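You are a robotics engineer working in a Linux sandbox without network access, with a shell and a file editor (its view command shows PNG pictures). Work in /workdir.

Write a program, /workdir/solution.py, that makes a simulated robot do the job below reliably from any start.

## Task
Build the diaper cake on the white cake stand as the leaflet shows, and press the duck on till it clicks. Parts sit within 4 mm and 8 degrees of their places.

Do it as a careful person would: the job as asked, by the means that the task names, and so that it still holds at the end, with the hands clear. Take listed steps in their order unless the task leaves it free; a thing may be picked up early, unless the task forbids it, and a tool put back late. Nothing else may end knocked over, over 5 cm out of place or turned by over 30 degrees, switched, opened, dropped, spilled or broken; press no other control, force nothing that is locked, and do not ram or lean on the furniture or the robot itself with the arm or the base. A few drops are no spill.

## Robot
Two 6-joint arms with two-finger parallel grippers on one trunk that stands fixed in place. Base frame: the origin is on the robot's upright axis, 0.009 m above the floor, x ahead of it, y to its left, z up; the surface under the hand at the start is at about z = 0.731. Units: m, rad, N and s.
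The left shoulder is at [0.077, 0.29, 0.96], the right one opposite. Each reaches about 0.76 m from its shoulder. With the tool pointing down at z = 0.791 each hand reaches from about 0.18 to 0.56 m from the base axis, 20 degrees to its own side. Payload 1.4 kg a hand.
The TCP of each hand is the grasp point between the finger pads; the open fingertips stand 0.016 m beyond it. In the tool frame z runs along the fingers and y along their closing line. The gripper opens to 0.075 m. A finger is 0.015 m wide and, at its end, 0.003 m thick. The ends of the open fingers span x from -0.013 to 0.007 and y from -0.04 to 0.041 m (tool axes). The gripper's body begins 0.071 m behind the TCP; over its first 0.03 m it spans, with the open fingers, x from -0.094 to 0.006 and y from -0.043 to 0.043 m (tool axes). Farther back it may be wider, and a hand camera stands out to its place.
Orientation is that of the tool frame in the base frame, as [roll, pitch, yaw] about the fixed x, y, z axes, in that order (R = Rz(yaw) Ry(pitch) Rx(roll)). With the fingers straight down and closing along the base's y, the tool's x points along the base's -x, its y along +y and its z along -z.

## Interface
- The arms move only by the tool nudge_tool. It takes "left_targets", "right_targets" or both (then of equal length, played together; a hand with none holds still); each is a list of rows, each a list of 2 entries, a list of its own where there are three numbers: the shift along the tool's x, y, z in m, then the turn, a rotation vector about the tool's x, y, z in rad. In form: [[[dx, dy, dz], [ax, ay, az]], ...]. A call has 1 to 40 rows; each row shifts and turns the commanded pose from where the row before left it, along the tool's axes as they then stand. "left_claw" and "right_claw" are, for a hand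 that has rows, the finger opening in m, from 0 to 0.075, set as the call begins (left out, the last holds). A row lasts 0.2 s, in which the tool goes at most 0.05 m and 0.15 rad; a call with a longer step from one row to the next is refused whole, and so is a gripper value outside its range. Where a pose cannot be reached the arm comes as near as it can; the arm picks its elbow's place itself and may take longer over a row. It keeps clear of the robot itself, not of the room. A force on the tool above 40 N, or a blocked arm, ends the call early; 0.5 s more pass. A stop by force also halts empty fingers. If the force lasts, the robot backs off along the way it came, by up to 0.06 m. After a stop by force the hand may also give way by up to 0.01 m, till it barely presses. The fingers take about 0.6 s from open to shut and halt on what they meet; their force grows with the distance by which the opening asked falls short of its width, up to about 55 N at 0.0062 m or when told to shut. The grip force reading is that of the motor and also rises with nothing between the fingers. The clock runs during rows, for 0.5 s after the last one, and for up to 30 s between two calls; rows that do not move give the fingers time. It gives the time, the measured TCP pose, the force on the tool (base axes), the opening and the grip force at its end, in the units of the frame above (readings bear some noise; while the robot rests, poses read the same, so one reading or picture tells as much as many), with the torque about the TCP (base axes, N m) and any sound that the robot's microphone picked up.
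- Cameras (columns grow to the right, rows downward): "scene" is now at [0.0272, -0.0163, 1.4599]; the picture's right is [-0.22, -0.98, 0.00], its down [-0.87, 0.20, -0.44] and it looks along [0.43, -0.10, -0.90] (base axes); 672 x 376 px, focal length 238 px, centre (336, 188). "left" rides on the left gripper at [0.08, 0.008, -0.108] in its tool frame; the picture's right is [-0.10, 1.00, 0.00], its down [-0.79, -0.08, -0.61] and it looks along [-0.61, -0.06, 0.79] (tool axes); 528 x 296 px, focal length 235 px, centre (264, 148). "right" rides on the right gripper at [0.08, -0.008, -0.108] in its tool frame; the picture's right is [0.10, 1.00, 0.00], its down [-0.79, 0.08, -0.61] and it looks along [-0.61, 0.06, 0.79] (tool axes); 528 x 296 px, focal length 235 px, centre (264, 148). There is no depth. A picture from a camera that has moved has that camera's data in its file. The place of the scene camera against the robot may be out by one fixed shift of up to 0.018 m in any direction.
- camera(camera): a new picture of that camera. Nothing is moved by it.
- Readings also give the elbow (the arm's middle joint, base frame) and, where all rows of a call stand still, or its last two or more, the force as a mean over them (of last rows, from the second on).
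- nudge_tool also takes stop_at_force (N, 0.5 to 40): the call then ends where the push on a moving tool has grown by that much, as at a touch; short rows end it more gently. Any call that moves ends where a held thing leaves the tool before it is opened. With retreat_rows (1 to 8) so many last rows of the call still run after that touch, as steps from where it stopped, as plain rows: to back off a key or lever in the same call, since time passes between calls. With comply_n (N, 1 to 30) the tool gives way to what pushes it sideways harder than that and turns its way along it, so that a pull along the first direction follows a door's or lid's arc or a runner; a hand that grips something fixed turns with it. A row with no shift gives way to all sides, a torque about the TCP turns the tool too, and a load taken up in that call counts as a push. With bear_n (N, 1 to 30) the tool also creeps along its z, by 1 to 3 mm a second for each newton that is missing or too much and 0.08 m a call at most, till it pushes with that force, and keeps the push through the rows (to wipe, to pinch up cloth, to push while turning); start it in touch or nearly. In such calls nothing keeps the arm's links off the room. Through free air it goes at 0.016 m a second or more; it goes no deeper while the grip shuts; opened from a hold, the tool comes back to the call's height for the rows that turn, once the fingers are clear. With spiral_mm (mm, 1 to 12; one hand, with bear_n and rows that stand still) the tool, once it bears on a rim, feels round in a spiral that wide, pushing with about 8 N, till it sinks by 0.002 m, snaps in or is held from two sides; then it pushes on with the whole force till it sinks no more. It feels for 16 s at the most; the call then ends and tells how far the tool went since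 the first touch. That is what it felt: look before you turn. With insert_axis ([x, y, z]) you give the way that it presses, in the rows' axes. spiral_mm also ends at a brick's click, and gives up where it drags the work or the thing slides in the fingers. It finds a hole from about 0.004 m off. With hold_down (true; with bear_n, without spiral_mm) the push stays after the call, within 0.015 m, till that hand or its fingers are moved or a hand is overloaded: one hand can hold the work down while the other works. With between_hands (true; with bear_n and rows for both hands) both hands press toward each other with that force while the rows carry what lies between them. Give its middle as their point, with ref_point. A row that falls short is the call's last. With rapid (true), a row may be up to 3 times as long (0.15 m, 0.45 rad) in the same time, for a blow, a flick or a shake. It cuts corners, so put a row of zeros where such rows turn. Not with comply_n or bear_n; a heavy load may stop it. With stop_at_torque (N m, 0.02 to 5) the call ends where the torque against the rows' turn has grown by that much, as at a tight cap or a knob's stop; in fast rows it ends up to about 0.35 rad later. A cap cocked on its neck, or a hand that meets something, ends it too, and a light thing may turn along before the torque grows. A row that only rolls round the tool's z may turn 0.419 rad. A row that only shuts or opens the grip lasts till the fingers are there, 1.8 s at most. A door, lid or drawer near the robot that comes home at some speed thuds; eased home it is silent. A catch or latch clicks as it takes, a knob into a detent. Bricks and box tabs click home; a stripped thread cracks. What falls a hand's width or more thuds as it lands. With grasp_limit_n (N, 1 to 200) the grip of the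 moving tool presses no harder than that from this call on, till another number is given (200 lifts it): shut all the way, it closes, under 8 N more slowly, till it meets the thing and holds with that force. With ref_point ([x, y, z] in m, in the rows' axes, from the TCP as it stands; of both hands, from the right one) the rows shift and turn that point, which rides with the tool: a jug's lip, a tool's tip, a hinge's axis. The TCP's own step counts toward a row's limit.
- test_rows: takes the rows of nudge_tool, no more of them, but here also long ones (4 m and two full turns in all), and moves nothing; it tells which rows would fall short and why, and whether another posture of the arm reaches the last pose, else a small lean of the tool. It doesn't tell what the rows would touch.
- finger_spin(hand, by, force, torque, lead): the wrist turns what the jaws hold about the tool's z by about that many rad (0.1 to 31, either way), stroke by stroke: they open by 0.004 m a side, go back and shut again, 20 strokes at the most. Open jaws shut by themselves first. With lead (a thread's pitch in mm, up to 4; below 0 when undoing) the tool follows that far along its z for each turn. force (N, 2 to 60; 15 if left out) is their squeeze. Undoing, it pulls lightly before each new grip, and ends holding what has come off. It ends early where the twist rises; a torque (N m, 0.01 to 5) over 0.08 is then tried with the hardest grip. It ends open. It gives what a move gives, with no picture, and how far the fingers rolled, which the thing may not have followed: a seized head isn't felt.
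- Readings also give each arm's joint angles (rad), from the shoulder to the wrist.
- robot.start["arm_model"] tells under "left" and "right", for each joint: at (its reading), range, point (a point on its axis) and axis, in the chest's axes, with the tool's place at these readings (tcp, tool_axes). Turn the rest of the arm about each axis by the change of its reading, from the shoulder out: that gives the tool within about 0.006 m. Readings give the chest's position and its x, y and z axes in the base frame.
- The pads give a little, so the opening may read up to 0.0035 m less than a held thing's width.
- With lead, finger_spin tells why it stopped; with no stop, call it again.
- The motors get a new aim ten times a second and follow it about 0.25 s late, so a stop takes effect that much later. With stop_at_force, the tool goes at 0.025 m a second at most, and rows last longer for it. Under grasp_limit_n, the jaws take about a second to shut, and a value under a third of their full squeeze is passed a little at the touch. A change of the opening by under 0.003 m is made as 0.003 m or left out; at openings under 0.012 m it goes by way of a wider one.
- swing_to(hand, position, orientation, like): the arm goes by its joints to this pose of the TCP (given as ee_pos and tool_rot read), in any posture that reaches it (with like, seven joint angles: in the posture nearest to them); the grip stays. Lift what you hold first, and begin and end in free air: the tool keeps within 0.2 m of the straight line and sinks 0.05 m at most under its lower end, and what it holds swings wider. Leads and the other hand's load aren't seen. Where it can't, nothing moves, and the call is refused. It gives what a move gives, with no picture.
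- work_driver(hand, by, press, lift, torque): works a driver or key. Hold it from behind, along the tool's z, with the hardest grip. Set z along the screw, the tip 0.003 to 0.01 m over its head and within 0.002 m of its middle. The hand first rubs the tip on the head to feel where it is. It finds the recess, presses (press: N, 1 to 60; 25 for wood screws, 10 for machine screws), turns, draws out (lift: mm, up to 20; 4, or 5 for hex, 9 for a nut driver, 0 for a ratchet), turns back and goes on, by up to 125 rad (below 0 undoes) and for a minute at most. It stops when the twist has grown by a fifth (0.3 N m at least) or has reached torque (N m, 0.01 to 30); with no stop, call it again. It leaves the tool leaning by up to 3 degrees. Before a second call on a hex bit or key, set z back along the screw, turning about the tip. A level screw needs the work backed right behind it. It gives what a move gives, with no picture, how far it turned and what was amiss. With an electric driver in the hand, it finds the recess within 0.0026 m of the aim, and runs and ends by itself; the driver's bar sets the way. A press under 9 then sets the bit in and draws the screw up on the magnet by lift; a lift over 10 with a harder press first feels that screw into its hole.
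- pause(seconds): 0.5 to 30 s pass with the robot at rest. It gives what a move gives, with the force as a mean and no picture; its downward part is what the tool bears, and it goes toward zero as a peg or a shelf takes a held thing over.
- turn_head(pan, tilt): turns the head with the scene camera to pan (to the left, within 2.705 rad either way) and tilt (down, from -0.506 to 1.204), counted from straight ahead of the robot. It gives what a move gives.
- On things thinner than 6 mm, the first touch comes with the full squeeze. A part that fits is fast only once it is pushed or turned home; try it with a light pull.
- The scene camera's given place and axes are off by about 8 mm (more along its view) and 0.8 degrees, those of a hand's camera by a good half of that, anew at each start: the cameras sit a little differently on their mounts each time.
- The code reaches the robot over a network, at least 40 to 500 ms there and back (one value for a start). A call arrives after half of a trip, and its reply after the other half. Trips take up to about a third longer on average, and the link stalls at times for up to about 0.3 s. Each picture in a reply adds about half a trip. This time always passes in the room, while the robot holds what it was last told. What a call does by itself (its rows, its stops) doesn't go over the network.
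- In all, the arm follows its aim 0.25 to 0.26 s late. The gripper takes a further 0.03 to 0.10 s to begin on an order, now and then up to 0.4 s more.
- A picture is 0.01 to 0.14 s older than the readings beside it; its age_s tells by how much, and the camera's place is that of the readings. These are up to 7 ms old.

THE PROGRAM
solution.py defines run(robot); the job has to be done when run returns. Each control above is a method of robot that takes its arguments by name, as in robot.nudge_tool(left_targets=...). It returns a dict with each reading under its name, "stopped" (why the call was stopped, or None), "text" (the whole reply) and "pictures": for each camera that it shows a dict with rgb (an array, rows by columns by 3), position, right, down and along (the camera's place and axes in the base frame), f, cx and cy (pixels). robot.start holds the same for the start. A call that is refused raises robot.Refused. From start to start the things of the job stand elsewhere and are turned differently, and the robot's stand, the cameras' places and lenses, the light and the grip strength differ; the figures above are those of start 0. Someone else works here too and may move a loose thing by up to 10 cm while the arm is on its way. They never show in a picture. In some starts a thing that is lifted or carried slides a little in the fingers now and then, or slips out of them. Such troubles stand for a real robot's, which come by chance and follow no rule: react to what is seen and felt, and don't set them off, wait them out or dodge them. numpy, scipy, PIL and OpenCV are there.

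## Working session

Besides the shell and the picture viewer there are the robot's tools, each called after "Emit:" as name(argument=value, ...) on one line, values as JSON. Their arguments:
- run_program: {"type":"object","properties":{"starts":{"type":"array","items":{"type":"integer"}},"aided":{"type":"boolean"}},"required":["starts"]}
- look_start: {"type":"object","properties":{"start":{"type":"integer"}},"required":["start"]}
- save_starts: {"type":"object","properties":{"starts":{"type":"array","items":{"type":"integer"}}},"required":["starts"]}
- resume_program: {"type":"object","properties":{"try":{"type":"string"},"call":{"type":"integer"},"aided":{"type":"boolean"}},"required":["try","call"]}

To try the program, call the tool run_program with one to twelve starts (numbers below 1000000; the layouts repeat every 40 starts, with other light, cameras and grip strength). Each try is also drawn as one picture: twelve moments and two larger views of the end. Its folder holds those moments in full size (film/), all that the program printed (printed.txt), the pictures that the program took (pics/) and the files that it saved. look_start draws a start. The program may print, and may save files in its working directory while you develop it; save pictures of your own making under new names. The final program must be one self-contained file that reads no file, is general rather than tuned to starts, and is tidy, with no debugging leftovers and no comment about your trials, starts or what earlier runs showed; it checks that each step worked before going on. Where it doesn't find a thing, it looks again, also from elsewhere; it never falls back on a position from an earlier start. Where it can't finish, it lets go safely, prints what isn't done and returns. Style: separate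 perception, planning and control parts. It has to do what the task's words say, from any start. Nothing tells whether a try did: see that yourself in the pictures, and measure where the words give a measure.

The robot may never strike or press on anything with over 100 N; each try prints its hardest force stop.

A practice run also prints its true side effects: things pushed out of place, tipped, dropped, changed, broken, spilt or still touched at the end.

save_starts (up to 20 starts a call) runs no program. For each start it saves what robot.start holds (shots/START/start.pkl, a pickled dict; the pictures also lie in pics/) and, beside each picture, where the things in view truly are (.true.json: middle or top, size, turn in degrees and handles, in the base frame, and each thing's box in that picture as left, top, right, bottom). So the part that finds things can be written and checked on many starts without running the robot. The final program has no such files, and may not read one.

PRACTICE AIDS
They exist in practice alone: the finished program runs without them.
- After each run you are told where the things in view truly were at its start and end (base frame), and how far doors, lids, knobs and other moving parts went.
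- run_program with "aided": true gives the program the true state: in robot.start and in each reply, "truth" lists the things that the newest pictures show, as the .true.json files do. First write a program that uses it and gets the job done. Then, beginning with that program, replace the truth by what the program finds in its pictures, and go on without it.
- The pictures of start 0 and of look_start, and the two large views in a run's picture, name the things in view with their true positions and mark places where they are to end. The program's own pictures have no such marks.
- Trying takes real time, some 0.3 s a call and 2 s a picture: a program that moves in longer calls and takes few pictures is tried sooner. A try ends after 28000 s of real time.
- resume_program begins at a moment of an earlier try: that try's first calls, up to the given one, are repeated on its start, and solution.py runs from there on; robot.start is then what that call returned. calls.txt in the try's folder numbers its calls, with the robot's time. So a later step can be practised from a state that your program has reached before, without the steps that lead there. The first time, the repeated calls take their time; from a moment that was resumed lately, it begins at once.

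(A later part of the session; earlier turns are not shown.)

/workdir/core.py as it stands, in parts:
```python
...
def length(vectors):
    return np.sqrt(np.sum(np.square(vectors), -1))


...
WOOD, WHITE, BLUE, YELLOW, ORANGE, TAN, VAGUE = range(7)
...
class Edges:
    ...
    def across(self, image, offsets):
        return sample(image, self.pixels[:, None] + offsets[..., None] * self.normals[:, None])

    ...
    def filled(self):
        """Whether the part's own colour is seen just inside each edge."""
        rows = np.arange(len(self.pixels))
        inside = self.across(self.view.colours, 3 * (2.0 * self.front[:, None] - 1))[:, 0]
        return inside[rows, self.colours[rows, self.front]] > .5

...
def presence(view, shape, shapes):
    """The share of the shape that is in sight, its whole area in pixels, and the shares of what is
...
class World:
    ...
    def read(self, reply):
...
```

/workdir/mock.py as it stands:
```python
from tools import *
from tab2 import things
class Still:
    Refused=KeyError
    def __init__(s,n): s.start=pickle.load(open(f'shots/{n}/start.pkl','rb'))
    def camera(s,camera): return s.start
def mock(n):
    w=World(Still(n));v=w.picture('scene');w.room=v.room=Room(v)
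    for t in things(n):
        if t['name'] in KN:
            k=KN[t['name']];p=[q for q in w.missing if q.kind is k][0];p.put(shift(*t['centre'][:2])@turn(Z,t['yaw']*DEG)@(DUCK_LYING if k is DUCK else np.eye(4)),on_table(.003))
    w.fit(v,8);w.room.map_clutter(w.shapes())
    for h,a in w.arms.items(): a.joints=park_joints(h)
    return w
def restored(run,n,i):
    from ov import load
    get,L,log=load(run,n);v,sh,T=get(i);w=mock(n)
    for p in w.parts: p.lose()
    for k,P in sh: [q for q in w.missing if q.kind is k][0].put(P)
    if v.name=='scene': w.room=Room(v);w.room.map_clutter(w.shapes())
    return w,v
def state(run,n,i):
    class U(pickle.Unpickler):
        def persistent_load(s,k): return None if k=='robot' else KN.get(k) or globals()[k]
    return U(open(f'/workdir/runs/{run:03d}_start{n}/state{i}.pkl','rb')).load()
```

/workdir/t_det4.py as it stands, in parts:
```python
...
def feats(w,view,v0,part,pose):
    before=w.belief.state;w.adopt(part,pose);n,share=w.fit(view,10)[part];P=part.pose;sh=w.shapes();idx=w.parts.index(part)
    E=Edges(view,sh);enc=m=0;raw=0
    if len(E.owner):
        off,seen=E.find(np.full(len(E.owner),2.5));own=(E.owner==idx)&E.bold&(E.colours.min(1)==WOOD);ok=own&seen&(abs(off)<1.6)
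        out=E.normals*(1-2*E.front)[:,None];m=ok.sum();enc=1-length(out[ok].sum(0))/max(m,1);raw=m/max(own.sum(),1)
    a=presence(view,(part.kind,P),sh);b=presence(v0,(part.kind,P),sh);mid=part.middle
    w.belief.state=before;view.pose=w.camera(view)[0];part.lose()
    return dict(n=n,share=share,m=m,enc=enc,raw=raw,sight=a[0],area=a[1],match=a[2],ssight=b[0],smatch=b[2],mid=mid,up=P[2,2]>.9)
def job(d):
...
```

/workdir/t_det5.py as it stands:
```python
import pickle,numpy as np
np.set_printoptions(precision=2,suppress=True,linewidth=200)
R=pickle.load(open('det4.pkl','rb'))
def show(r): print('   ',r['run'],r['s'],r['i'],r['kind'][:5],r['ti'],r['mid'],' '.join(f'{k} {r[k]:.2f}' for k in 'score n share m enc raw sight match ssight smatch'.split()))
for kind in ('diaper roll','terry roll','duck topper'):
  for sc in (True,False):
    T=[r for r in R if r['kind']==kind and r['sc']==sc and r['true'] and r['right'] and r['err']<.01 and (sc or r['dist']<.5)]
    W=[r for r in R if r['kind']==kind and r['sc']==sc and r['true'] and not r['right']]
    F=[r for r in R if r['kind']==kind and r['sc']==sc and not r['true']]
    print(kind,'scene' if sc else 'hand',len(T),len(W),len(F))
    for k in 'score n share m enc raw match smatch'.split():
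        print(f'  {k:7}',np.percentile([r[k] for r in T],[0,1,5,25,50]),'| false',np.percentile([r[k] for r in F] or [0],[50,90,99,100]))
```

```bash
cd /workdir && cat > t_det6.py <<'E'
exec(open('t_det5.py').read().split('for kind')[0])
ok=lambda r:r['m']*r['enc']>=16 and r['share']>.8 and r['match']>.76 and (r['ssight']<.3 or r['smatch']>.62) and r['sight']>.6
H=[r for r in R if not r['sc']]
T=[r for r in H if r['true'] and r['right'] and r['err']<.01 and r['dist']<.5]
print('true rejected',sum(not ok(r) for r in T),len(T));[show(r) for r in T if not ok(r)]
print('false accepted');[show(r) for r in H if not r['true'] and ok(r)]
print('wrong rest accepted');W=[r for r in H if r['true'] and (not r['right'] or r['err']>.012) and ok(r)];print(len(W));[(print(r['right'],round(r['err'],3),round(r['dist'],2),end=''),show(r)) for r in W[:14]]
print('scene upright phantoms');[show(r) for r in sorted([r for r in R if r['sc'] and not r['true'] and r['ti']==0 and r['kind']!='duck topper'],key=lambda r:-r['score'])[:10]]
print('scene true lowest');[show(r) for r in sorted([r for r in R if r['sc'] and r['true'] and r['ti']==0 and r['kind']!='duck topper'],key=lambda r:r['score'])[:10]]
print('scene phantoms passing');[show(r) for r in R if r['sc'] and not r['true'] and ok(r)]
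E
python t_det6.py
```

```text
true rejected 14 446
    20 3 23 terry 0 [ 0.66 -0.42  0.04] score 0.87 n 38.00 share 0.95 m 36.00 enc 0.35 raw 0.95 sight 0.71 match 0.90 ssight 1.00 smatch 0.79
    20 6 15 diape 0 [0.52 0.34 0.04] score 0.67 n 38.00 share 1.00 m 38.00 enc 0.40 raw 1.00 sight 0.75 match 0.97 ssight 1.00 smatch 0.96
    21 13 25 diape 0 [0.39 0.36 0.04] score 0.34 n 20.00 share 1.00 m 19.00 enc 0.76 raw 0.95 sight 0.82 match 0.98 ssight 1.00 smatch 0.96
    21 13 28 terry 0 [ 0.62 -0.06  0.04] score 0.81 n 33.00 share 0.97 m 32.00 enc 0.38 raw 0.97 sight 0.72 match 0.90 ssight 1.00 smatch 0.88
    21 16 28 diape 0 [ 0.4  -0.05  0.04] score 0.34 n 19.00 share 0.90 m 17.00 enc 0.87 raw 0.77 sight 0.93 match 0.90 ssight 1.00 smatch 0.96
    21 16 30 diape 0 [0.22 0.25 0.04] score 0.44 n 29.00 share 1.00 m 29.00 enc 0.54 raw 1.00 sight 0.95 match 0.91 ssight 1.00 smatch 0.98
    21 34 15 diape 0 [0.48 0.35 0.04] score 0.85 n 32.00 share 1.00 m 32.00 enc 0.49 raw 1.00 sight 0.81 match 0.98 ssight 1.00 smatch 0.94
    21 6 15 diape 0 [0.52 0.34 0.04] score 0.63 n 36.00 share 1.00 m 36.00 enc 0.37 raw 1.00 sight 0.75 match 0.96 ssight 1.00 smatch 0.97
    22 19 13 diape 0 [0.49 0.01 0.04] score 0.38 n 34.00 share 1.00 m 27.00 enc 0.51 raw 1.00 sight 0.84 match 0.98 ssight 1.00 smatch 0.95
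    22 23 18 diape 0 [0.33 0.02 0.04] score 0.25 n 25.00 share 0.96 m 25.00 enc 0.46 raw 0.96 sight 0.75 match 0.96 ssight 1.00 smatch 0.97
    22 23 23 terry 0 [ 0.27 -0.32  0.04] score 0.59 n 46.00 share 0.98 m 29.00 enc 0.52 raw 0.97 sight 0.94 match 0.93 ssight 1.00 smatch 0.86
    22 35 20 terry 0 [ 0.38 -0.39  0.04] score 0.93 n 36.00 share 0.67 m 18.00 enc 0.39 raw 0.62 sight 1.00 match 0.79 ssight 1.00 smatch 0.68
    23 24 20 terry 0 [ 0.59 -0.26  0.04] score 0.47 n 31.00 share 0.90 m 28.00 enc 0.40 raw 0.90 sight 0.70 match 0.86 ssight 1.00 smatch 0.80
    23 36 25 diape 0 [0.4  0.29 0.04] score 0.30 n 22.00 share 0.90 m 20.00 enc 0.77 raw 0.80 sight 0.91 match 0.94 ssight 1.00 smatch 0.94
false accepted
    20 21 20 diape 1 [0.35 0.61 0.02] score 0.53 n 39.00 share 0.83 m 36.00 enc 0.87 raw 0.65 sight 1.00 match 0.96 ssight 1.00 smatch 0.66
    20 27 13 diape 1 [0.81 0.15 0.02] score 0.43 n 34.00 share 0.87 m 32.00 enc 0.58 raw 0.71 sight 0.97 match 0.97 ssight 1.00 smatch 1.00
    21 13 20 diape 1 [ 0.72 -0.01  0.02] score 0.40 n 27.00 share 0.83 m 26.00 enc 0.77 raw 0.59 sight 0.95 match 0.99 ssight 0.99 smatch 0.92
    21 30 15 diape 0 [0.47 0.24 0.04] score 0.93 n 61.00 share 1.00 m 61.00 enc 0.97 raw 0.98 sight 1.00 match 0.97 ssight 0.86 smatch 0.99
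    22 30 15 diape 0 [0.47 0.24 0.04] score 0.92 n 60.00 share 1.00 m 60.00 enc 0.97 raw 0.98 sight 1.00 match 0.95 ssight 0.86 smatch 0.99
    22 35 13 diape 0 [0.67 0.1  0.04] score 0.46 n 38.00 share 0.84 m 33.00 enc 0.68 raw 0.62 sight 1.00 match 0.98 ssight 1.00 smatch 0.93
wrong rest accepted
76
False 0.029 0.37    20 1 26 diape 1 [0.52 0.4  0.02] score 0.63 n 38.00 share 0.82 m 33.00 enc 0.67 raw 0.60 sight 1.00 match 0.93 ssight 1.00 smatch 0.65
False 0.042 0.52    20 10 13 diape 1 [0.65 0.31 0.02] score 0.65 n 37.00 share 0.83 m 34.00 enc 0.69 raw 0.65 sight 1.00 match 0.98 ssight 1.00 smatch 0.75
False 0.03 0.51    20 21 13 diape 1 [0.63 0.3  0.02] score 0.69 n 40.00 share 0.87 m 37.00 enc 0.68 raw 0.71 sight 1.00 match 0.93 ssight 1.00 smatch 0.86
False 0.028 0.78    20 21 18 diape 1 [0.62 0.31 0.02] score 0.60 n 44.00 share 0.92 m 41.00 enc 0.79 raw 0.79 sight 1.00 match 0.94 ssight 1.00 smatch 0.68
False 0.001 0.6    20 21 20 duck  1 [ 0.79 -0.44  0.02] score 0.48 n 39.00 share 0.92 m 30.00 enc 0.64 raw 0.97 sight 0.79 match 0.80 ssight 1.00 smatch 0.71
False 0.029 0.37    20 21 31 diape 1 [0.62 0.31 0.02] score 0.66 n 43.00 share 0.83 m 36.00 enc 0.61 raw 0.60 sight 1.00 match 0.89 ssight 1.00 smatch 0.76
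False 0.03 0.55    20 22 13 diape 1 [0.61 0.51 0.02] score 0.68 n 40.00 share 0.86 m 36.00 enc 0.70 raw 0.67 sight 1.00 match 0.93 ssight 1.00 smatch 0.90
False 0.031 0.42    20 22 15 diape 1 [0.62 0.5  0.02] score 0.99 n 46.00 share 0.93 m 43.00 enc 0.72 raw 0.80 sight 1.00 match 0.95 ssight 1.00 smatch 0.68
False 0.028 0.44    20 22 26 diape 1 [0.6  0.52 0.02] score 0.62 n 35.00 share 0.88 m 30.00 enc 0.67 raw 0.70 sight 1.00 match 0.84 ssight 1.00 smatch 0.62
False 0.027 0.83    20 27 18 diape 1 [0.61 0.4  0.02] score 0.53 n 39.00 share 0.92 m 36.00 enc 0.71 raw 0.77 sight 1.00 match 0.92 ssight 1.00 smatch 0.70
False 0.037 0.6    20 3 13 diape 1 [ 0.67 -0.03  0.02] score 0.67 n 29.00 share 0.85 m 27.00 enc 0.81 raw 0.68 sight 1.00 match 0.99 ssight 1.00 smatch 0.64
False 0.03 0.44    20 34 13 diape 1 [0.49 0.26 0.02] score 0.99 n 47.00 share 0.90 m 45.00 enc 0.78 raw 0.80 sight 1.00 match 0.89 ssight 1.00 smatch 0.71
False 0.031 0.47    20 34 13 diape 1 [0.51 0.36 0.02] score 0.96 n 39.00 share 0.90 m 37.00 enc 0.81 raw 0.76 sight 0.99 match 0.91 ssight 1.00 smatch 0.84
False 0.029 0.53    20 4 13 diape 1 [0.65 0.33 0.02] score 0.66 n 40.00 share 0.87 m 36.00 enc 0.62 raw 0.68 sight 1.00 match 0.98 ssight 1.00 smatch 0.90
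scene upright phantoms
    22 30 11 diape 0 [0.47 0.24 0.04] score 0.66 n 46.00 share 1.00 m 46.00 enc 0.82 raw 1.00 sight 0.86 match 0.99 ssight 0.86 smatch 0.99
    21 30 11 diape 0 [0.47 0.24 0.04] score 0.65 n 46.00 share 1.00 m 46.00 enc 0.82 raw 1.00 sight 0.85 match 0.99 ssight 0.85 smatch 0.99
    21 13 11 diape 0 [0.54 0.73 0.04] score 0.59 n 42.00 share 0.61 m 28.00 enc 0.78 raw 0.51 sight 1.00 match 0.69 ssight 1.00 smatch 0.69
    21 8 11 diape 0 [ 0.76 -0.15  0.04] score 0.58 n 36.00 share 0.87 m 33.00 enc 0.72 raw 0.69 sight 1.00 match 0.99 ssight 1.00 smatch 0.99
    21 12 11 diape 0 [0.52 0.75 0.04] score 0.56 n 41.00 share 0.70 m 29.00 enc 0.76 raw 0.52 sight 1.00 match 0.69 ssight 1.00 smatch 0.69
    23 7 11 diape 0 [0.35 0.7  0.04] score 0.54 n 35.00 share 0.47 m 21.00 enc 0.75 raw 0.39 sight 1.00 match 0.76 ssight 1.00 smatch 0.76
    21 13 11 diape 0 [0.52 0.57 0.04] score 0.52 n 38.00 share 0.54 m 25.00 enc 0.74 raw 0.45 sight 1.00 match 0.75 ssight 1.00 smatch 0.75
    23 39 11 diape 0 [0.54 0.81 0.04] score 0.52 n 41.00 share 0.51 m 25.00 enc 0.76 raw 0.45 sight 1.00 match 0.68 ssight 1.00 smatch 0.68
    22 32 11 diape 0 [0.7  0.06 0.04] score 0.52 n 37.00 share 0.86 m 34.00 enc 0.70 raw 0.69 sight 1.00 match 0.97 ssight 1.00 smatch 0.97
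    22 35 11 diape 0 [0.39 0.64 0.04] score 0.52 n 37.00 share 0.50 m 22.00 enc 0.78 raw 0.41 sight 1.00 match 0.77 ssight 1.00 smatch 0.77
scene true lowest
    20 16 11 terry 0 [ 0.63 -0.33  0.04] score 0.42 n 39.00 share 0.97 m 36.00 enc 0.88 raw 0.92 sight 0.89 match 0.80 ssight 0.89 smatch 0.80
    21 16 11 terry 0 [ 0.62 -0.33  0.04] score 0.44 n 39.00 share 0.97 m 37.00 enc 0.86 raw 0.95 sight 0.89 match 0.81 ssight 0.89 smatch 0.81
    21 6 11 diape 0 [ 0.6  -0.01  0.04] score 0.57 n 43.00 share 0.88 m 38.00 enc 0.72 raw 0.68 sight 1.00 match 0.98 ssight 1.00 smatch 0.98
    20 6 11 diape 0 [ 0.6  -0.01  0.04] score 0.57 n 43.00 share 0.88 m 38.00 enc 0.72 raw 0.68 sight 1.00 match 0.98 ssight 1.00 smatch 0.98
    21 12 11 terry 0 [ 0.64 -0.01  0.04] score 0.65 n 38.00 share 0.92 m 37.00 enc 0.95 raw 0.97 sight 1.00 match 0.83 ssight 1.00 smatch 0.83
    23 0 11 diape 0 [0.57 0.05 0.04] score 0.66 n 21.00 share 0.82 m 18.00 enc 0.43 raw 0.58 sight 1.00 match 0.98 ssight 1.00 smatch 0.98
    21 13 11 terry 0 [ 0.62 -0.06  0.04] score 0.75 n 46.00 share 1.00 m 46.00 enc 0.98 raw 1.00 sight 1.00 match 0.85 ssight 1.00 smatch 0.85
    22 19 11 diape 0 [0.49 0.01 0.04] score 0.76 n 27.00 share 1.00 m 16.00 enc 0.47 raw 1.00 sight 1.00 match 0.95 ssight 1.00 smatch 0.95
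    21 15 11 terry 0 [ 0.62 -0.11  0.04] score 0.79 n 42.00 share 1.00 m 42.00 enc 0.89 raw 1.00 sight 0.96 match 0.83 ssight 0.96 smatch 0.83
    22 17 11 diape 0 [0.52 0.25 0.04] score 0.82 n 40.00 share 0.97 m 39.00 enc 0.88 raw 0.91 sight 1.00 match 0.97 ssight 1.00 smatch 0.97
scene phantoms passing
    20 1 11 diape 0 [0.8  0.02 0.04] score 0.49 n 40.00 share 0.84 m 36.00 enc 0.70 raw 0.65 sight 1.00 match 0.99 ssight 1.00 smatch 0.99
    20 1 11 diape 1 [0.34 0.65 0.02] score 0.81 n 42.00 share 0.85 m 39.00 enc 0.92 raw 0.68 sight 1.00 match 0.92 ssight 1.00 smatch 0.92
    20 10 11 diape 0 [ 0.78 -0.29  0.04] score 0.45 n 40.00 share 0.83 m 36.00 enc 0.65 raw 0.63 sight 1.00 match 0.98 ssight 1.00 smatch 0.98
    20 10 11 diape 1 [0.6  0.54 0.02] score 0.84 n 38.00 share 0.82 m 40.00 enc 0.97 raw 0.70 sight 1.00 match 0.89 ssight 1.00 smatch 0.89
    20 16 11 diape 1 [0.64 0.27 0.02] score 0.50 n 40.00 share 0.84 m 34.00 enc 0.58 raw 0.62 sight 1.00 match 0.99 ssight 1.00 smatch 0.99
    20 21 11 diape 0 [ 0.83 -0.06  0.04] score 0.46 n 39.00 share 0.83 m 37.00 enc 0.68 raw 0.67 sight 1.00 match 0.99 ssight 1.00 smatch 0.99
    20 22 11 diape 1 [0.44 0.73 0.02] score 0.64 n 38.00 share 0.81 m 37.00 enc 0.92 raw 0.67 sight 1.00 match 0.96 ssight 1.00 smatch 0.96
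    20 25 11 diape 0 [0.76 0.23 0.04] score 0.43 n 40.00 share 0.85 m 36.00 enc 0.65 raw 0.65 sight 1.00 match 0.99 ssight 1.00 smatch 0.99
    20 27 11 diape 0 [0.82 0.13 0.04] score 0.48 n 40.00 share 0.84 m 36.00 enc 0.66 raw 0.65 sight 1.00 match 0.98 ssight 1.00 smatch 0.98
    20 27 11 diape 1 [0.35 0.67 0.02] score 0.82 n 41.00 share 0.84 m 39.00 enc 0.98 raw 0.67 sight 1.00 match 0.91 ssight 1.00 smatch 0.91
    20 3 11 diape 0 [0.66 0.09 0.04] score 0.46 n 41.00 share 0.86 m 36.00 enc 0.66 raw 0.65 sight 1.00 match 0.99 ssight 1.00 smatch 0.99
    20 3 11 diape 1 [0.23 0.57 0.02] score 0.81 n 40.00 share 0.83 m 37.00 enc 0.87 raw 0.65 sight 1.00 match 0.90 ssight 1.00 smatch 0.90
    20 34 11 diape 0 [ 0.7  -0.12  0.04] score 0.48 n 39.00 share 0.83 m 34.00 enc 0.63 raw 0.62 sight 1.00 match 0.96 ssight 1.00 smatch 0.96
    20 34 11 diape 1 [0.43 0.56 0.02] score 0.78 n 41.00 share 0.86 m 36.00 enc 0.91 raw 0.65 sight 1.00 match 0.86 ssight 1.00 smatch 0.86
    20 4 11 diape 0 [ 0.79 -0.06  0.04] score 0.47 n 41.00 share 0.84 m 36.00 enc 0.66 raw 0.63 sight 1.00 match 0.99 ssight 1.00 smatch 0.99
    20 6 11 diape 0 [ 0.67 -0.09  0.04] score 0.45 n 40.00 share 0.85 m 36.00 enc 0.69 raw 0.65 sight 1.00 match 0.97 ssight 1.00 smatch 0.97
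    20 6 11 diape 1 [0.46 0.56 0.02] score 0.80 n 37.00 share 0.82 m 33.00 enc 0.88 raw 0.62 sight 1.00 match 0.91 ssight 1.00 smatch 0.91
    21 11 11 diape 1 [0.45 0.67 0.02] score 0.81 n 41.00 share 0.86 m 40.00 enc 0.92 raw 0.70 sight 1.00 match 0.93 ssight 1.00 smatch 0.93
    21 12 11 diape 1 [0.51 0.61 0.02] score 0.82 n 43.00 share 0.89 m 39.00 enc 0.89 raw 0.71 sight 1.00 match 0.91 ssight 1.00 smatch 0.91
    21 13 11 diape 1 [0.53 0.59 0.02] score 0.85 n 40.00 share 0.84 m 36.00 enc 0.97 raw 0.65 sight 1.00 match 0.90 ssight 1.00 smatch 0.90
    21 14 11 diape 0 [0.71 0.22 0.04] score 0.46 n 39.00 share 0.83 m 34.00 enc 0.62 raw 0.62 sight 1.00 match 0.98 ssight 1.00 smatch 0.98
    21 15 11 diape 0 [0.75 0.1  0.04] score 0.49 n 40.00 share 0.85 m 36.00 enc 0.65 raw 0.65 sight 1.00 match 0.99 ssight 1.00 smatch 0.99
    21 15 11 diape 1 [0.34 0.62 0.02] score 0.85 n 39.00 share 0.83 m 36.00 enc 0.76 raw 0.65 sight 1.00 match 0.92 ssight 1.00 smatch 0.92
    21 16 11 diape 1 [0.63 0.27 0.02] score 0.48 n 39.00 share 0.83 m 35.00 enc 0.61 raw 0.64 sight 1.00 match 0.99 ssight 1.00 smatch 0.99
    21 28 11 diape 0 [0.76 0.11 0.04] score 0.44 n 40.00 share 0.84 m 37.00 enc 0.68 raw 0.67 sight 1.00 match 0.97 ssight 1.00 smatch 0.97
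    21 28 11 diape 1 [0.25 0.61 0.02] score 0.78 n 42.00 share 0.81 m 39.00 enc 0.89 raw 0.66 sight 1.00 match 0.89 ssight 1.00 smatch 0.89
    21 30 11 diape 0 [0.47 0.24 0.04] score 0.65 n 46.00 share 1.00 m 46.00 enc 0.82 raw 1.00 sight 0.85 match 0.99 ssight 0.85 smatch 0.99
    21 30 11 diape 1 [0.48 0.55 0.02] score 0.87 n 41.00 share 0.84 m 42.00 enc 0.90 raw 0.74 sight 1.00 match 0.91 ssight 1.00 smatch 0.91
    21 30 11 diape 1 [0.48 0.25 0.02] score 0.87 n 40.00 share 0.97 m 40.00 enc 0.78 raw 0.91 sight 0.81 match 0.98 ssight 0.81 smatch 0.98
    21 34 11 diape 0 [ 0.7  -0.12  0.04] score 0.49 n 39.00 share 0.83 m 35.00 enc 0.67 raw 0.64 sight 1.00 match 0.96 ssight 1.00 smatch 0.96
    21 34 11 diape 1 [0.42 0.56 0.02] score 0.77 n 41.00 share 0.86 m 36.00 enc 0.91 raw 0.65 sight 1.00 match 0.86 ssight 1.00 smatch 0.86
    21 6 11 diape 0 [ 0.67 -0.09  0.04] score 0.45 n 40.00 share 0.85 m 37.00 enc 0.73 raw 0.67 sight 1.00 match 0.97 ssight 1.00 smatch 0.97
    21 6 11 diape 1 [0.46 0.56 0.02] score 0.80 n 37.00 share 0.82 m 34.00 enc 0.86 raw 0.64 sight 1.00 match 0.91 ssight 1.00 smatch 0.91
    21 8 11 diape 0 [ 0.76 -0.15  0.04] score 0.58 n 36.00 share 0.87 m 33.00 enc 0.72 raw 0.69 sight 1.00 match 0.99 ssight 1.00 smatch 0.99
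    21 8 11 diape 1 [0.52 0.61 0.02] score 0.76 n 40.00 share 0.84 m 38.00 enc 0.82 raw 0.69 sight 1.00 match 0.95 ssight 1.00 smatch 0.95
    21 9 11 diape 0 [ 0.8  -0.09  0.04] score 0.46 n 40.00 share 0.85 m 36.00 enc 0.66 raw 0.65 sight 1.00 match 0.99 ssight 1.00 smatch 0.99
    21 9 11 diape 1 [0.55 0.55 0.02] score 0.84 n 37.00 share 0.81 m 33.00 enc 0.95 raw 0.60 sight 1.00 match 0.93 ssight 1.00 smatch 0.93
    22 17 11 diape 0 [0.64 0.27 0.04] score 0.50 n 40.00 share 0.84 m 35.00 enc 0.63 raw 0.64 sight 1.00 match 0.98 ssight 1.00 smatch 0.98
    22 17 11 diape 1 [0.52 0.64 0.02] score 0.50 n 36.00 share 0.82 m 31.00 enc 0.52 raw 0.60 sight 1.00 match 0.99 ssight 1.00 smatch 0.99
    22 18 11 diape 0 [0.73 0.01 0.04] score 0.51 n 36.00 share 0.85 m 32.00 enc 0.72 raw 0.64 sight 1.00 match 0.99 ssight 1.00 smatch 0.99
    22 18 11 diape 1 [0.34 0.61 0.02] score 0.84 n 40.00 share 0.85 m 39.00 enc 0.94 raw 0.71 sight 1.00 match 0.90 ssight 1.00 smatch 0.90
    22 19 11 diape 0 [ 0.75 -0.22  0.04] score 0.50 n 40.00 share 0.84 m 36.00 enc 0.65 raw 0.65 sight 1.00 match 0.99 ssight 1.00 smatch 0.99
    22 20 11 diape 1 [0.54 0.63 0.02] score 0.65 n 41.00 share 0.86 m 38.00 enc 0.97 raw 0.69 sight 1.00 match 0.92 ssight 1.00 smatch 0.92
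    22 23 11 diape 1 [0.38 0.66 0.02] score 0.75 n 38.00 share 0.84 m 33.00 enc 0.96 raw 0.60 sight 1.00 match 0.92 ssight 1.00 smatch 0.92
    22 26 11 diape 0 [0.75 0.06 0.04] score 0.52 n 40.00 share 0.84 m 37.00 enc 0.68 raw 0.67 sight 1.00 match 0.99 ssight 1.00 smatch 0.99
    22 26 11 diape 1 [0.3  0.67 0.02] score 0.84 n 38.00 share 0.82 m 35.00 enc 0.78 raw 0.64 sight 1.00 match 0.92 ssight 1.00 smatch 0.92
    22 29 11 diape 0 [ 0.62 -0.24  0.04] score 0.47 n 38.00 share 0.82 m 33.00 enc 0.73 raw 0.60 sight 1.00 match 0.97 ssight 1.00 smatch 0.97
    22 30 11 diape 0 [0.47 0.24 0.04] score 0.66 n 46.00 share 1.00 m 46.00 enc 0.82 raw 1.00 sight 0.86 match 0.99 ssight 0.86 smatch 0.99
    22 30 11 diape 1 [0.48 0.55 0.02] score 0.88 n 41.00 share 0.84 m 42.00 enc 0.90 raw 0.74 sight 1.00 match 0.91 ssight 1.00 smatch 0.91
    22 30 11 diape 1 [0.48 0.25 0.02] score 0.88 n 40.00 share 0.97 m 40.00 enc 0.78 raw 0.91 sight 0.81 match 0.98 ssight 0.81 smatch 0.98
    22 31 11 diape 1 [0.38 0.67 0.02] score 0.81 n 39.00 share 0.83 m 38.00 enc 0.96 raw 0.69 sight 1.00 match 0.91 ssight 1.00 smatch 0.91
    22 32 11 diape 0 [0.7  0.06 0.04] score 0.52 n 37.00 share 0.86 m 34.00 enc 0.70 raw 0.69 sight 1.00 match 0.97 ssight 1.00 smatch 0.97
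    22 32 11 diape 1 [0.38 0.71 0.02] score 0.84 n 42.00 share 0.87 m 39.00 enc 0.84 raw 0.71 sight 1.00 match 0.92 ssight 1.00 smatch 0.92
    22 32 11 diape 1 [0.53 0.99 0.02] score 0.54 n 40.00 share 0.84 m 37.00 enc 0.65 raw 0.67 sight 1.00 match 0.97 ssight 1.00 smatch 0.97
    22 33 11 diape 0 [0.71 0.04 0.04] score 0.50 n 41.00 share 0.86 m 37.00 enc 0.69 raw 0.67 sight 1.00 match 0.99 ssight 1.00 smatch 0.99
    22 33 11 diape 1 [0.34 0.62 0.02] score 0.79 n 40.00 share 0.85 m 34.00 enc 0.91 raw 0.62 sight 1.00 match 0.86 ssight 1.00 smatch 0.86
    22 35 11 diape 1 [0.4  0.66 0.02] score 0.84 n 40.00 share 0.84 m 32.00 enc 0.66 raw 0.58 sight 1.00 match 0.92 ssight 1.00 smatch 0.92
    23 0 11 diape 0 [ 0.68 -0.06  0.04] score 0.49 n 35.00 share 0.85 m 31.00 enc 0.73 raw 0.66 sight 1.00 match 0.99 ssight 1.00 smatch 0.99
    23 0 11 diape 1 [0.24 0.6  0.02] score 0.81 n 43.00 share 0.87 m 41.00 enc 0.94 raw 0.72 sight 1.00 match 0.94 ssight 1.00 smatch 0.94
    23 2 11 diape 1 [0.57 0.55 0.02] score 0.85 n 39.00 share 0.83 m 37.00 enc 0.78 raw 0.66 sight 1.00 match 0.96 ssight 1.00 smatch 0.96
    23 20 11 diape 0 [ 0.73 -0.14  0.04] score 0.49 n 40.00 share 0.85 m 38.00 enc 0.70 raw 0.69 sight 1.00 match 0.99 ssight 1.00 smatch 0.99
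    23 20 11 diape 1 [0.54 0.63 0.02] score 0.69 n 41.00 share 0.86 m 38.00 enc 0.97 raw 0.69 sight 1.00 match 0.92 ssight 1.00 smatch 0.92
    23 24 11 diape 1 [0.78 0.23 0.02] score 0.47 n 32.00 share 0.88 m 33.00 enc 0.53 raw 0.61 sight 1.00 match 1.00 ssight 1.00 smatch 1.00
    23 29 11 diape 0 [ 0.62 -0.24  0.04] score 0.47 n 38.00 share 0.82 m 33.00 enc 0.73 raw 0.60 sight 1.00 match 0.97 ssight 1.00 smatch 0.97
    23 33 11 diape 0 [0.71 0.04 0.04] score 0.50 n 40.00 share 0.85 m 36.00 enc 0.66 raw 0.65 sight 1.00 match 0.99 ssight 1.00 smatch 0.99
    23 33 11 diape 1 [0.34 0.62 0.02] score 0.80 n 40.00 share 0.85 m 34.00 enc 0.91 raw 0.62 sight 1.00 match 0.86 ssight 1.00 smatch 0.86
    23 36 11 diape 0 [ 0.75 -0.18  0.04] score 0.48 n 41.00 share 0.86 m 37.00 enc 0.67 raw 0.67 sight 1.00 match 0.98 ssight 1.00 smatch 0.98
    23 36 11 diape 1 [0.54 0.52 0.02] score 0.81 n 40.00 share 0.81 m 35.00 enc 0.97 raw 0.61 sight 1.00 match 0.90 ssight 1.00 smatch 0.90
    23 37 11 diape 1 [0.54 0.65 0.02] score 0.79 n 42.00 share 0.87 m 37.00 enc 0.98 raw 0.67 sight 1.00 match 0.92 ssight 1.00 smatch 0.92
    23 37 11 diape 1 [ 0.8  -0.1   0.02] score 0.55 n 39.00 share 0.83 m 34.00 enc 0.63 raw 0.62 sight 1.00 match 1.00 ssight 1.00 smatch 1.00
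    23 38 11 diape 1 [0.38 0.7  0.02] score 0.85 n 40.00 share 0.84 m 37.00 enc 0.94 raw 0.67 sight 1.00 match 0.87 ssight 1.00 smatch 0.87
    23 39 11 diape 1 [0.54 0.67 0.02] score 0.81 n 39.00 share 0.85 m 36.00 enc 0.92 raw 0.67 sight 1.00 match 0.92 ssight 1.00 smatch 0.92
    23 39 11 diape 1 [ 0.79 -0.12  0.02] score 0.54 n 41.00 share 0.85 m 34.00 enc 0.59 raw 0.62 sight 1.00 match 0.99 ssight 1.00 smatch 0.99
    23 5 11 diape 0 [0.75 0.1  0.04] score 0.43 n 40.00 share 0.85 m 36.00 enc 0.66 raw 0.65 sight 1.00 match 0.99 ssight 1.00 smatch 0.99
    23 7 11 diape 0 [0.69 0.07 0.04] score 0.35 n 32.00 share 0.81 m 29.00 enc 0.70 raw 0.64 sight 0.87 match 0.99 ssight 0.87 smatch 0.99
    23 7 11 diape 1 [0.35 0.72 0.02] score 0.83 n 41.00 share 0.87 m 38.00 enc 0.97 raw 0.72 sight 1.00 match 0.93 ssight 1.00 smatch 0.93
```

```bash
cd /workdir && python - <<'E'
s=open('t_det4.py').read()
s=s.replace("enc=m=0;raw=0","enc=m=0;raw=e2=r2=0")
s=s.replace("    a=presence(view","        ow=1-2.*E.front;cl=(E.owner==idx)&E.filled()&(E.across(view.colours,ow[:,None]*np.array([2.5,5]))[...,WOOD].min(1)>.5)&(E.colours[np.arange(len(ow)),E.front]!=WOOD);e2=cl.sum()-length(ow[cl]@E.normals[cl]);r2=cl.sum()/max(own.sum(),1)\n    a=presence(view")
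s=s.replace("raw=raw,","raw=raw,e2=e2,r2=r2,")
open('t_det4.py','w').write(s)
s=open('t_det5.py').read().replace("score n share m enc raw sight","score n share e2 r2 raw sight").replace("'score n share m enc raw match smatch'","'e2 r2'")
open('t_det5.py','w').write(s)
E
OMP_NUM_THREADS=1 OPENBLAS_NUM_THREADS=1 timeout 3000 python t_det4.py 2>&1 | tail -5; python t_det5.py
cat > t_det6.py <<'E'
exec(open('t_det5.py').read().split('for kind')[0])
ok=lambda r:r['e2']>=13 and r['share']>.75 and r['match']>.76 and (r['ssight']<.3 or r['smatch']>.62)
H=[r for r in R if not r['sc']]
T=[r for r in H if r['true'] and r['right'] and r['err']<.01 and r['dist']<.5]
print('true rejected',sum(not ok(r) for r in T),len(T));[show(r) for r in T if not ok(r) and r['sight']>.9][:10]
print('false accepted');[show(r) for r in [r for r in H if not r['true'] and ok(r)][:14]]
print('scene upright phantoms');[show(r) for r in sorted([r for r in R if r['sc'] and not r['true'] and r['ti']==0 and r['kind']!='duck topper'],key=lambda r:-r['e2'])[:6]]
E
python t_det6.py
```

```text
3546
diaper roll scene 51 51 188
  e2      [ 5.07  6.44 13.62 38.21 50.99] | false [14.18 32.66 40.59 41.53]
  r2      [0.58 0.63 0.73 0.92 1.  ] | false [0.49 0.71 0.94 0.98]
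diaper roll hand 238 327 1202
  e2      [11.36 13.49 16.19 28.84 39.17] | false [ 0.94  8.24 18.99 49.16]
  r2      [0.56 0.59 0.7  0.88 0.98] | false [ 0.42  1.    4.66 14.  ]
terry roll scene 29 29 0
  e2      [ 8.39 12.82 25.2  31.97 40.78] | false [0. 0. 0. 0.]
  r2      [0.5  0.57 0.76 0.92 0.95] | false [0. 0. 0. 0.]
terry roll hand 117 167 16
  e2      [10.29 11.33 14.79 28.6  41.66] | false [0.   0.34 3.55 4.06]
  r2      [0.47 0.6  0.8  0.89 0.93] | false [0.   0.12 0.23 0.24]
duck topper scene 47 94 151
  e2      [20.07 21.18 23.62 38.93 47.43] | false [0.   2.08 3.93 4.34]
  r2      [0.55 0.6  0.68 0.8  0.84] | false [0.   0.15 0.24 0.27]
duck topper hand 91 272 292
  e2      [34.29 34.73 43.52 57.75 69.56] | false [0.   0.45 4.36 6.21]
  r2      [0.84 0.85 0.9  0.94 0.96] | false [0.   0.09 0.2  0.26]
true rejected 8 446
    20 21 20 terry 0 [ 0.54 -0.25  0.04] score 0.59 n 47.00 share 0.94 e2 12.69 r2 0.82 raw 0.91 sight 1.00 match 0.80 ssight 1.00 smatch 0.84
    22 23 23 terry 0 [ 0.27 -0.32  0.04] score 0.59 n 46.00 share 0.98 e2 12.48 r2 0.83 raw 0.97 sight 0.94 match 0.93 ssight 1.00 smatch 0.86
    22 35 20 terry 0 [ 0.38 -0.39  0.04] score 0.93 n 36.00 share 0.67 e2 11.11 r2 0.59 raw 0.62 sight 1.00 match 0.79 ssight 1.00 smatch 0.68
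false accepted
    20 10 25 diape 0 [0.59 0.53 0.04] score 0.56 n 20.00 share 0.85 e2 17.52 r2 0.96 raw 0.63 sight 0.95 match 0.90 ssight 1.00 smatch 0.64
    20 10 25 diape 1 [0.59 0.55 0.02] score 0.49 n 16.00 share 0.91 e2 13.35 r2 0.95 raw 0.80 sight 1.00 match 0.96 ssight 1.00 smatch 0.62
    20 21 20 diape 1 [0.35 0.61 0.02] score 0.53 n 39.00 share 0.83 e2 22.06 r2 0.51 raw 0.65 sight 1.00 match 0.96 ssight 1.00 smatch 0.66
    20 3 25 diape 0 [0.22 0.57 0.04] score 0.51 n 19.00 share 0.83 e2 19.32 r2 1.00 raw 0.56 sight 1.00 match 0.91 ssight 1.00 smatch 0.68
    20 4 25 diape 0 [0.41 0.53 0.04] score 0.67 n 19.00 share 0.78 e2 24.13 r2 1.11 raw 0.48 sight 0.99 match 0.92 ssight 1.00 smatch 0.67
    21 11 18 diape 1 [0.59 0.66 0.02] score 0.63 n 20.00 share 0.78 e2 14.38 r2 0.84 raw 0.72 sight 0.99 match 0.81 ssight 1.00 smatch 0.68
    21 14 18 diape 1 [0.36 0.82 0.02] score 0.59 n 37.00 share 0.75 e2 17.13 r2 0.55 raw 0.53 sight 1.00 match 0.83 ssight 0.36 smatch 0.90
    21 15 20 diape 1 [0.34 0.61 0.02] score 0.52 n 17.00 share 0.82 e2 14.91 r2 0.81 raw 0.73 sight 1.00 match 0.88 ssight 1.00 smatch 0.82
    21 15 20 diape 1 [0.33 0.64 0.02] score 0.52 n 22.00 share 0.92 e2 16.02 r2 0.78 raw 0.74 sight 0.98 match 0.95 ssight 1.00 smatch 0.75
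    21 28 20 diape 1 [0.25 0.63 0.02] score 0.45 n 21.00 share 0.90 e2 14.35 r2 0.83 raw 0.83 sight 0.83 match 0.97 ssight 1.00 smatch 0.77
    21 30 15 diape 0 [0.47 0.24 0.04] score 0.93 n 61.00 share 1.00 e2 48.22 r2 0.90 raw 0.98 sight 1.00 match 0.97 ssight 0.86 smatch 0.99
    21 8 26 diape 0 [0.6  0.91 0.04] score 0.44 n 10.00 share 0.97 e2 13.15 r2 2.09 raw 0.91 sight 1.00 match 0.82 ssight 0.00 smatch 0.00
    22 30 15 diape 0 [0.47 0.24 0.04] score 0.92 n 60.00 share 1.00 e2 49.16 r2 0.92 raw 0.98 sight 1.00 match 0.95 ssight 0.86 smatch 0.99
    23 2 13 diape 0 [0.7  0.   0.04] score 0.40 n 37.00 share 0.78 e2 16.80 r2 0.47 raw 0.51 sight 1.00 match 0.97 ssight 1.00 smatch 0.96
scene upright phantoms
    21 30 11 diape 0 [0.47 0.24 0.04] score 0.65 n 46.00 share 1.00 e2 37.75 r2 0.98 raw 1.00 sight 0.85 match 0.99 ssight 0.85 smatch 0.99
    22 30 11 diape 0 [0.47 0.24 0.04] score 0.66 n 46.00 share 1.00 e2 37.75 r2 0.98 raw 1.00 sight 0.86 match 0.99 ssight 0.86 smatch 0.99
    22 32 11 diape 0 [0.38 0.69 0.04] score 0.50 n 41.00 share 0.60 e2 25.09 r2 0.53 raw 0.51 sight 1.00 match 0.80 ssight 1.00 smatch 0.80
    22 35 11 diape 0 [0.39 0.64 0.04] score 0.52 n 37.00 share 0.50 e2 21.92 r2 0.50 raw 0.41 sight 1.00 match 0.77 ssight 1.00 smatch 0.77
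    22 31 11 diape 0 [0.37 0.64 0.04] score 0.47 n 38.00 share 0.54 e2 21.91 r2 0.50 raw 0.43 sight 1.00 match 0.75 ssight 1.00 smatch 0.75
    23 2 11 diape 0 [0.58 0.69 0.04] score 0.44 n 41.00 share 0.55 e2 21.78 r2 0.49 raw 0.49 sight 1.00 match 0.69 ssight 1.00 smatch 0.69
```

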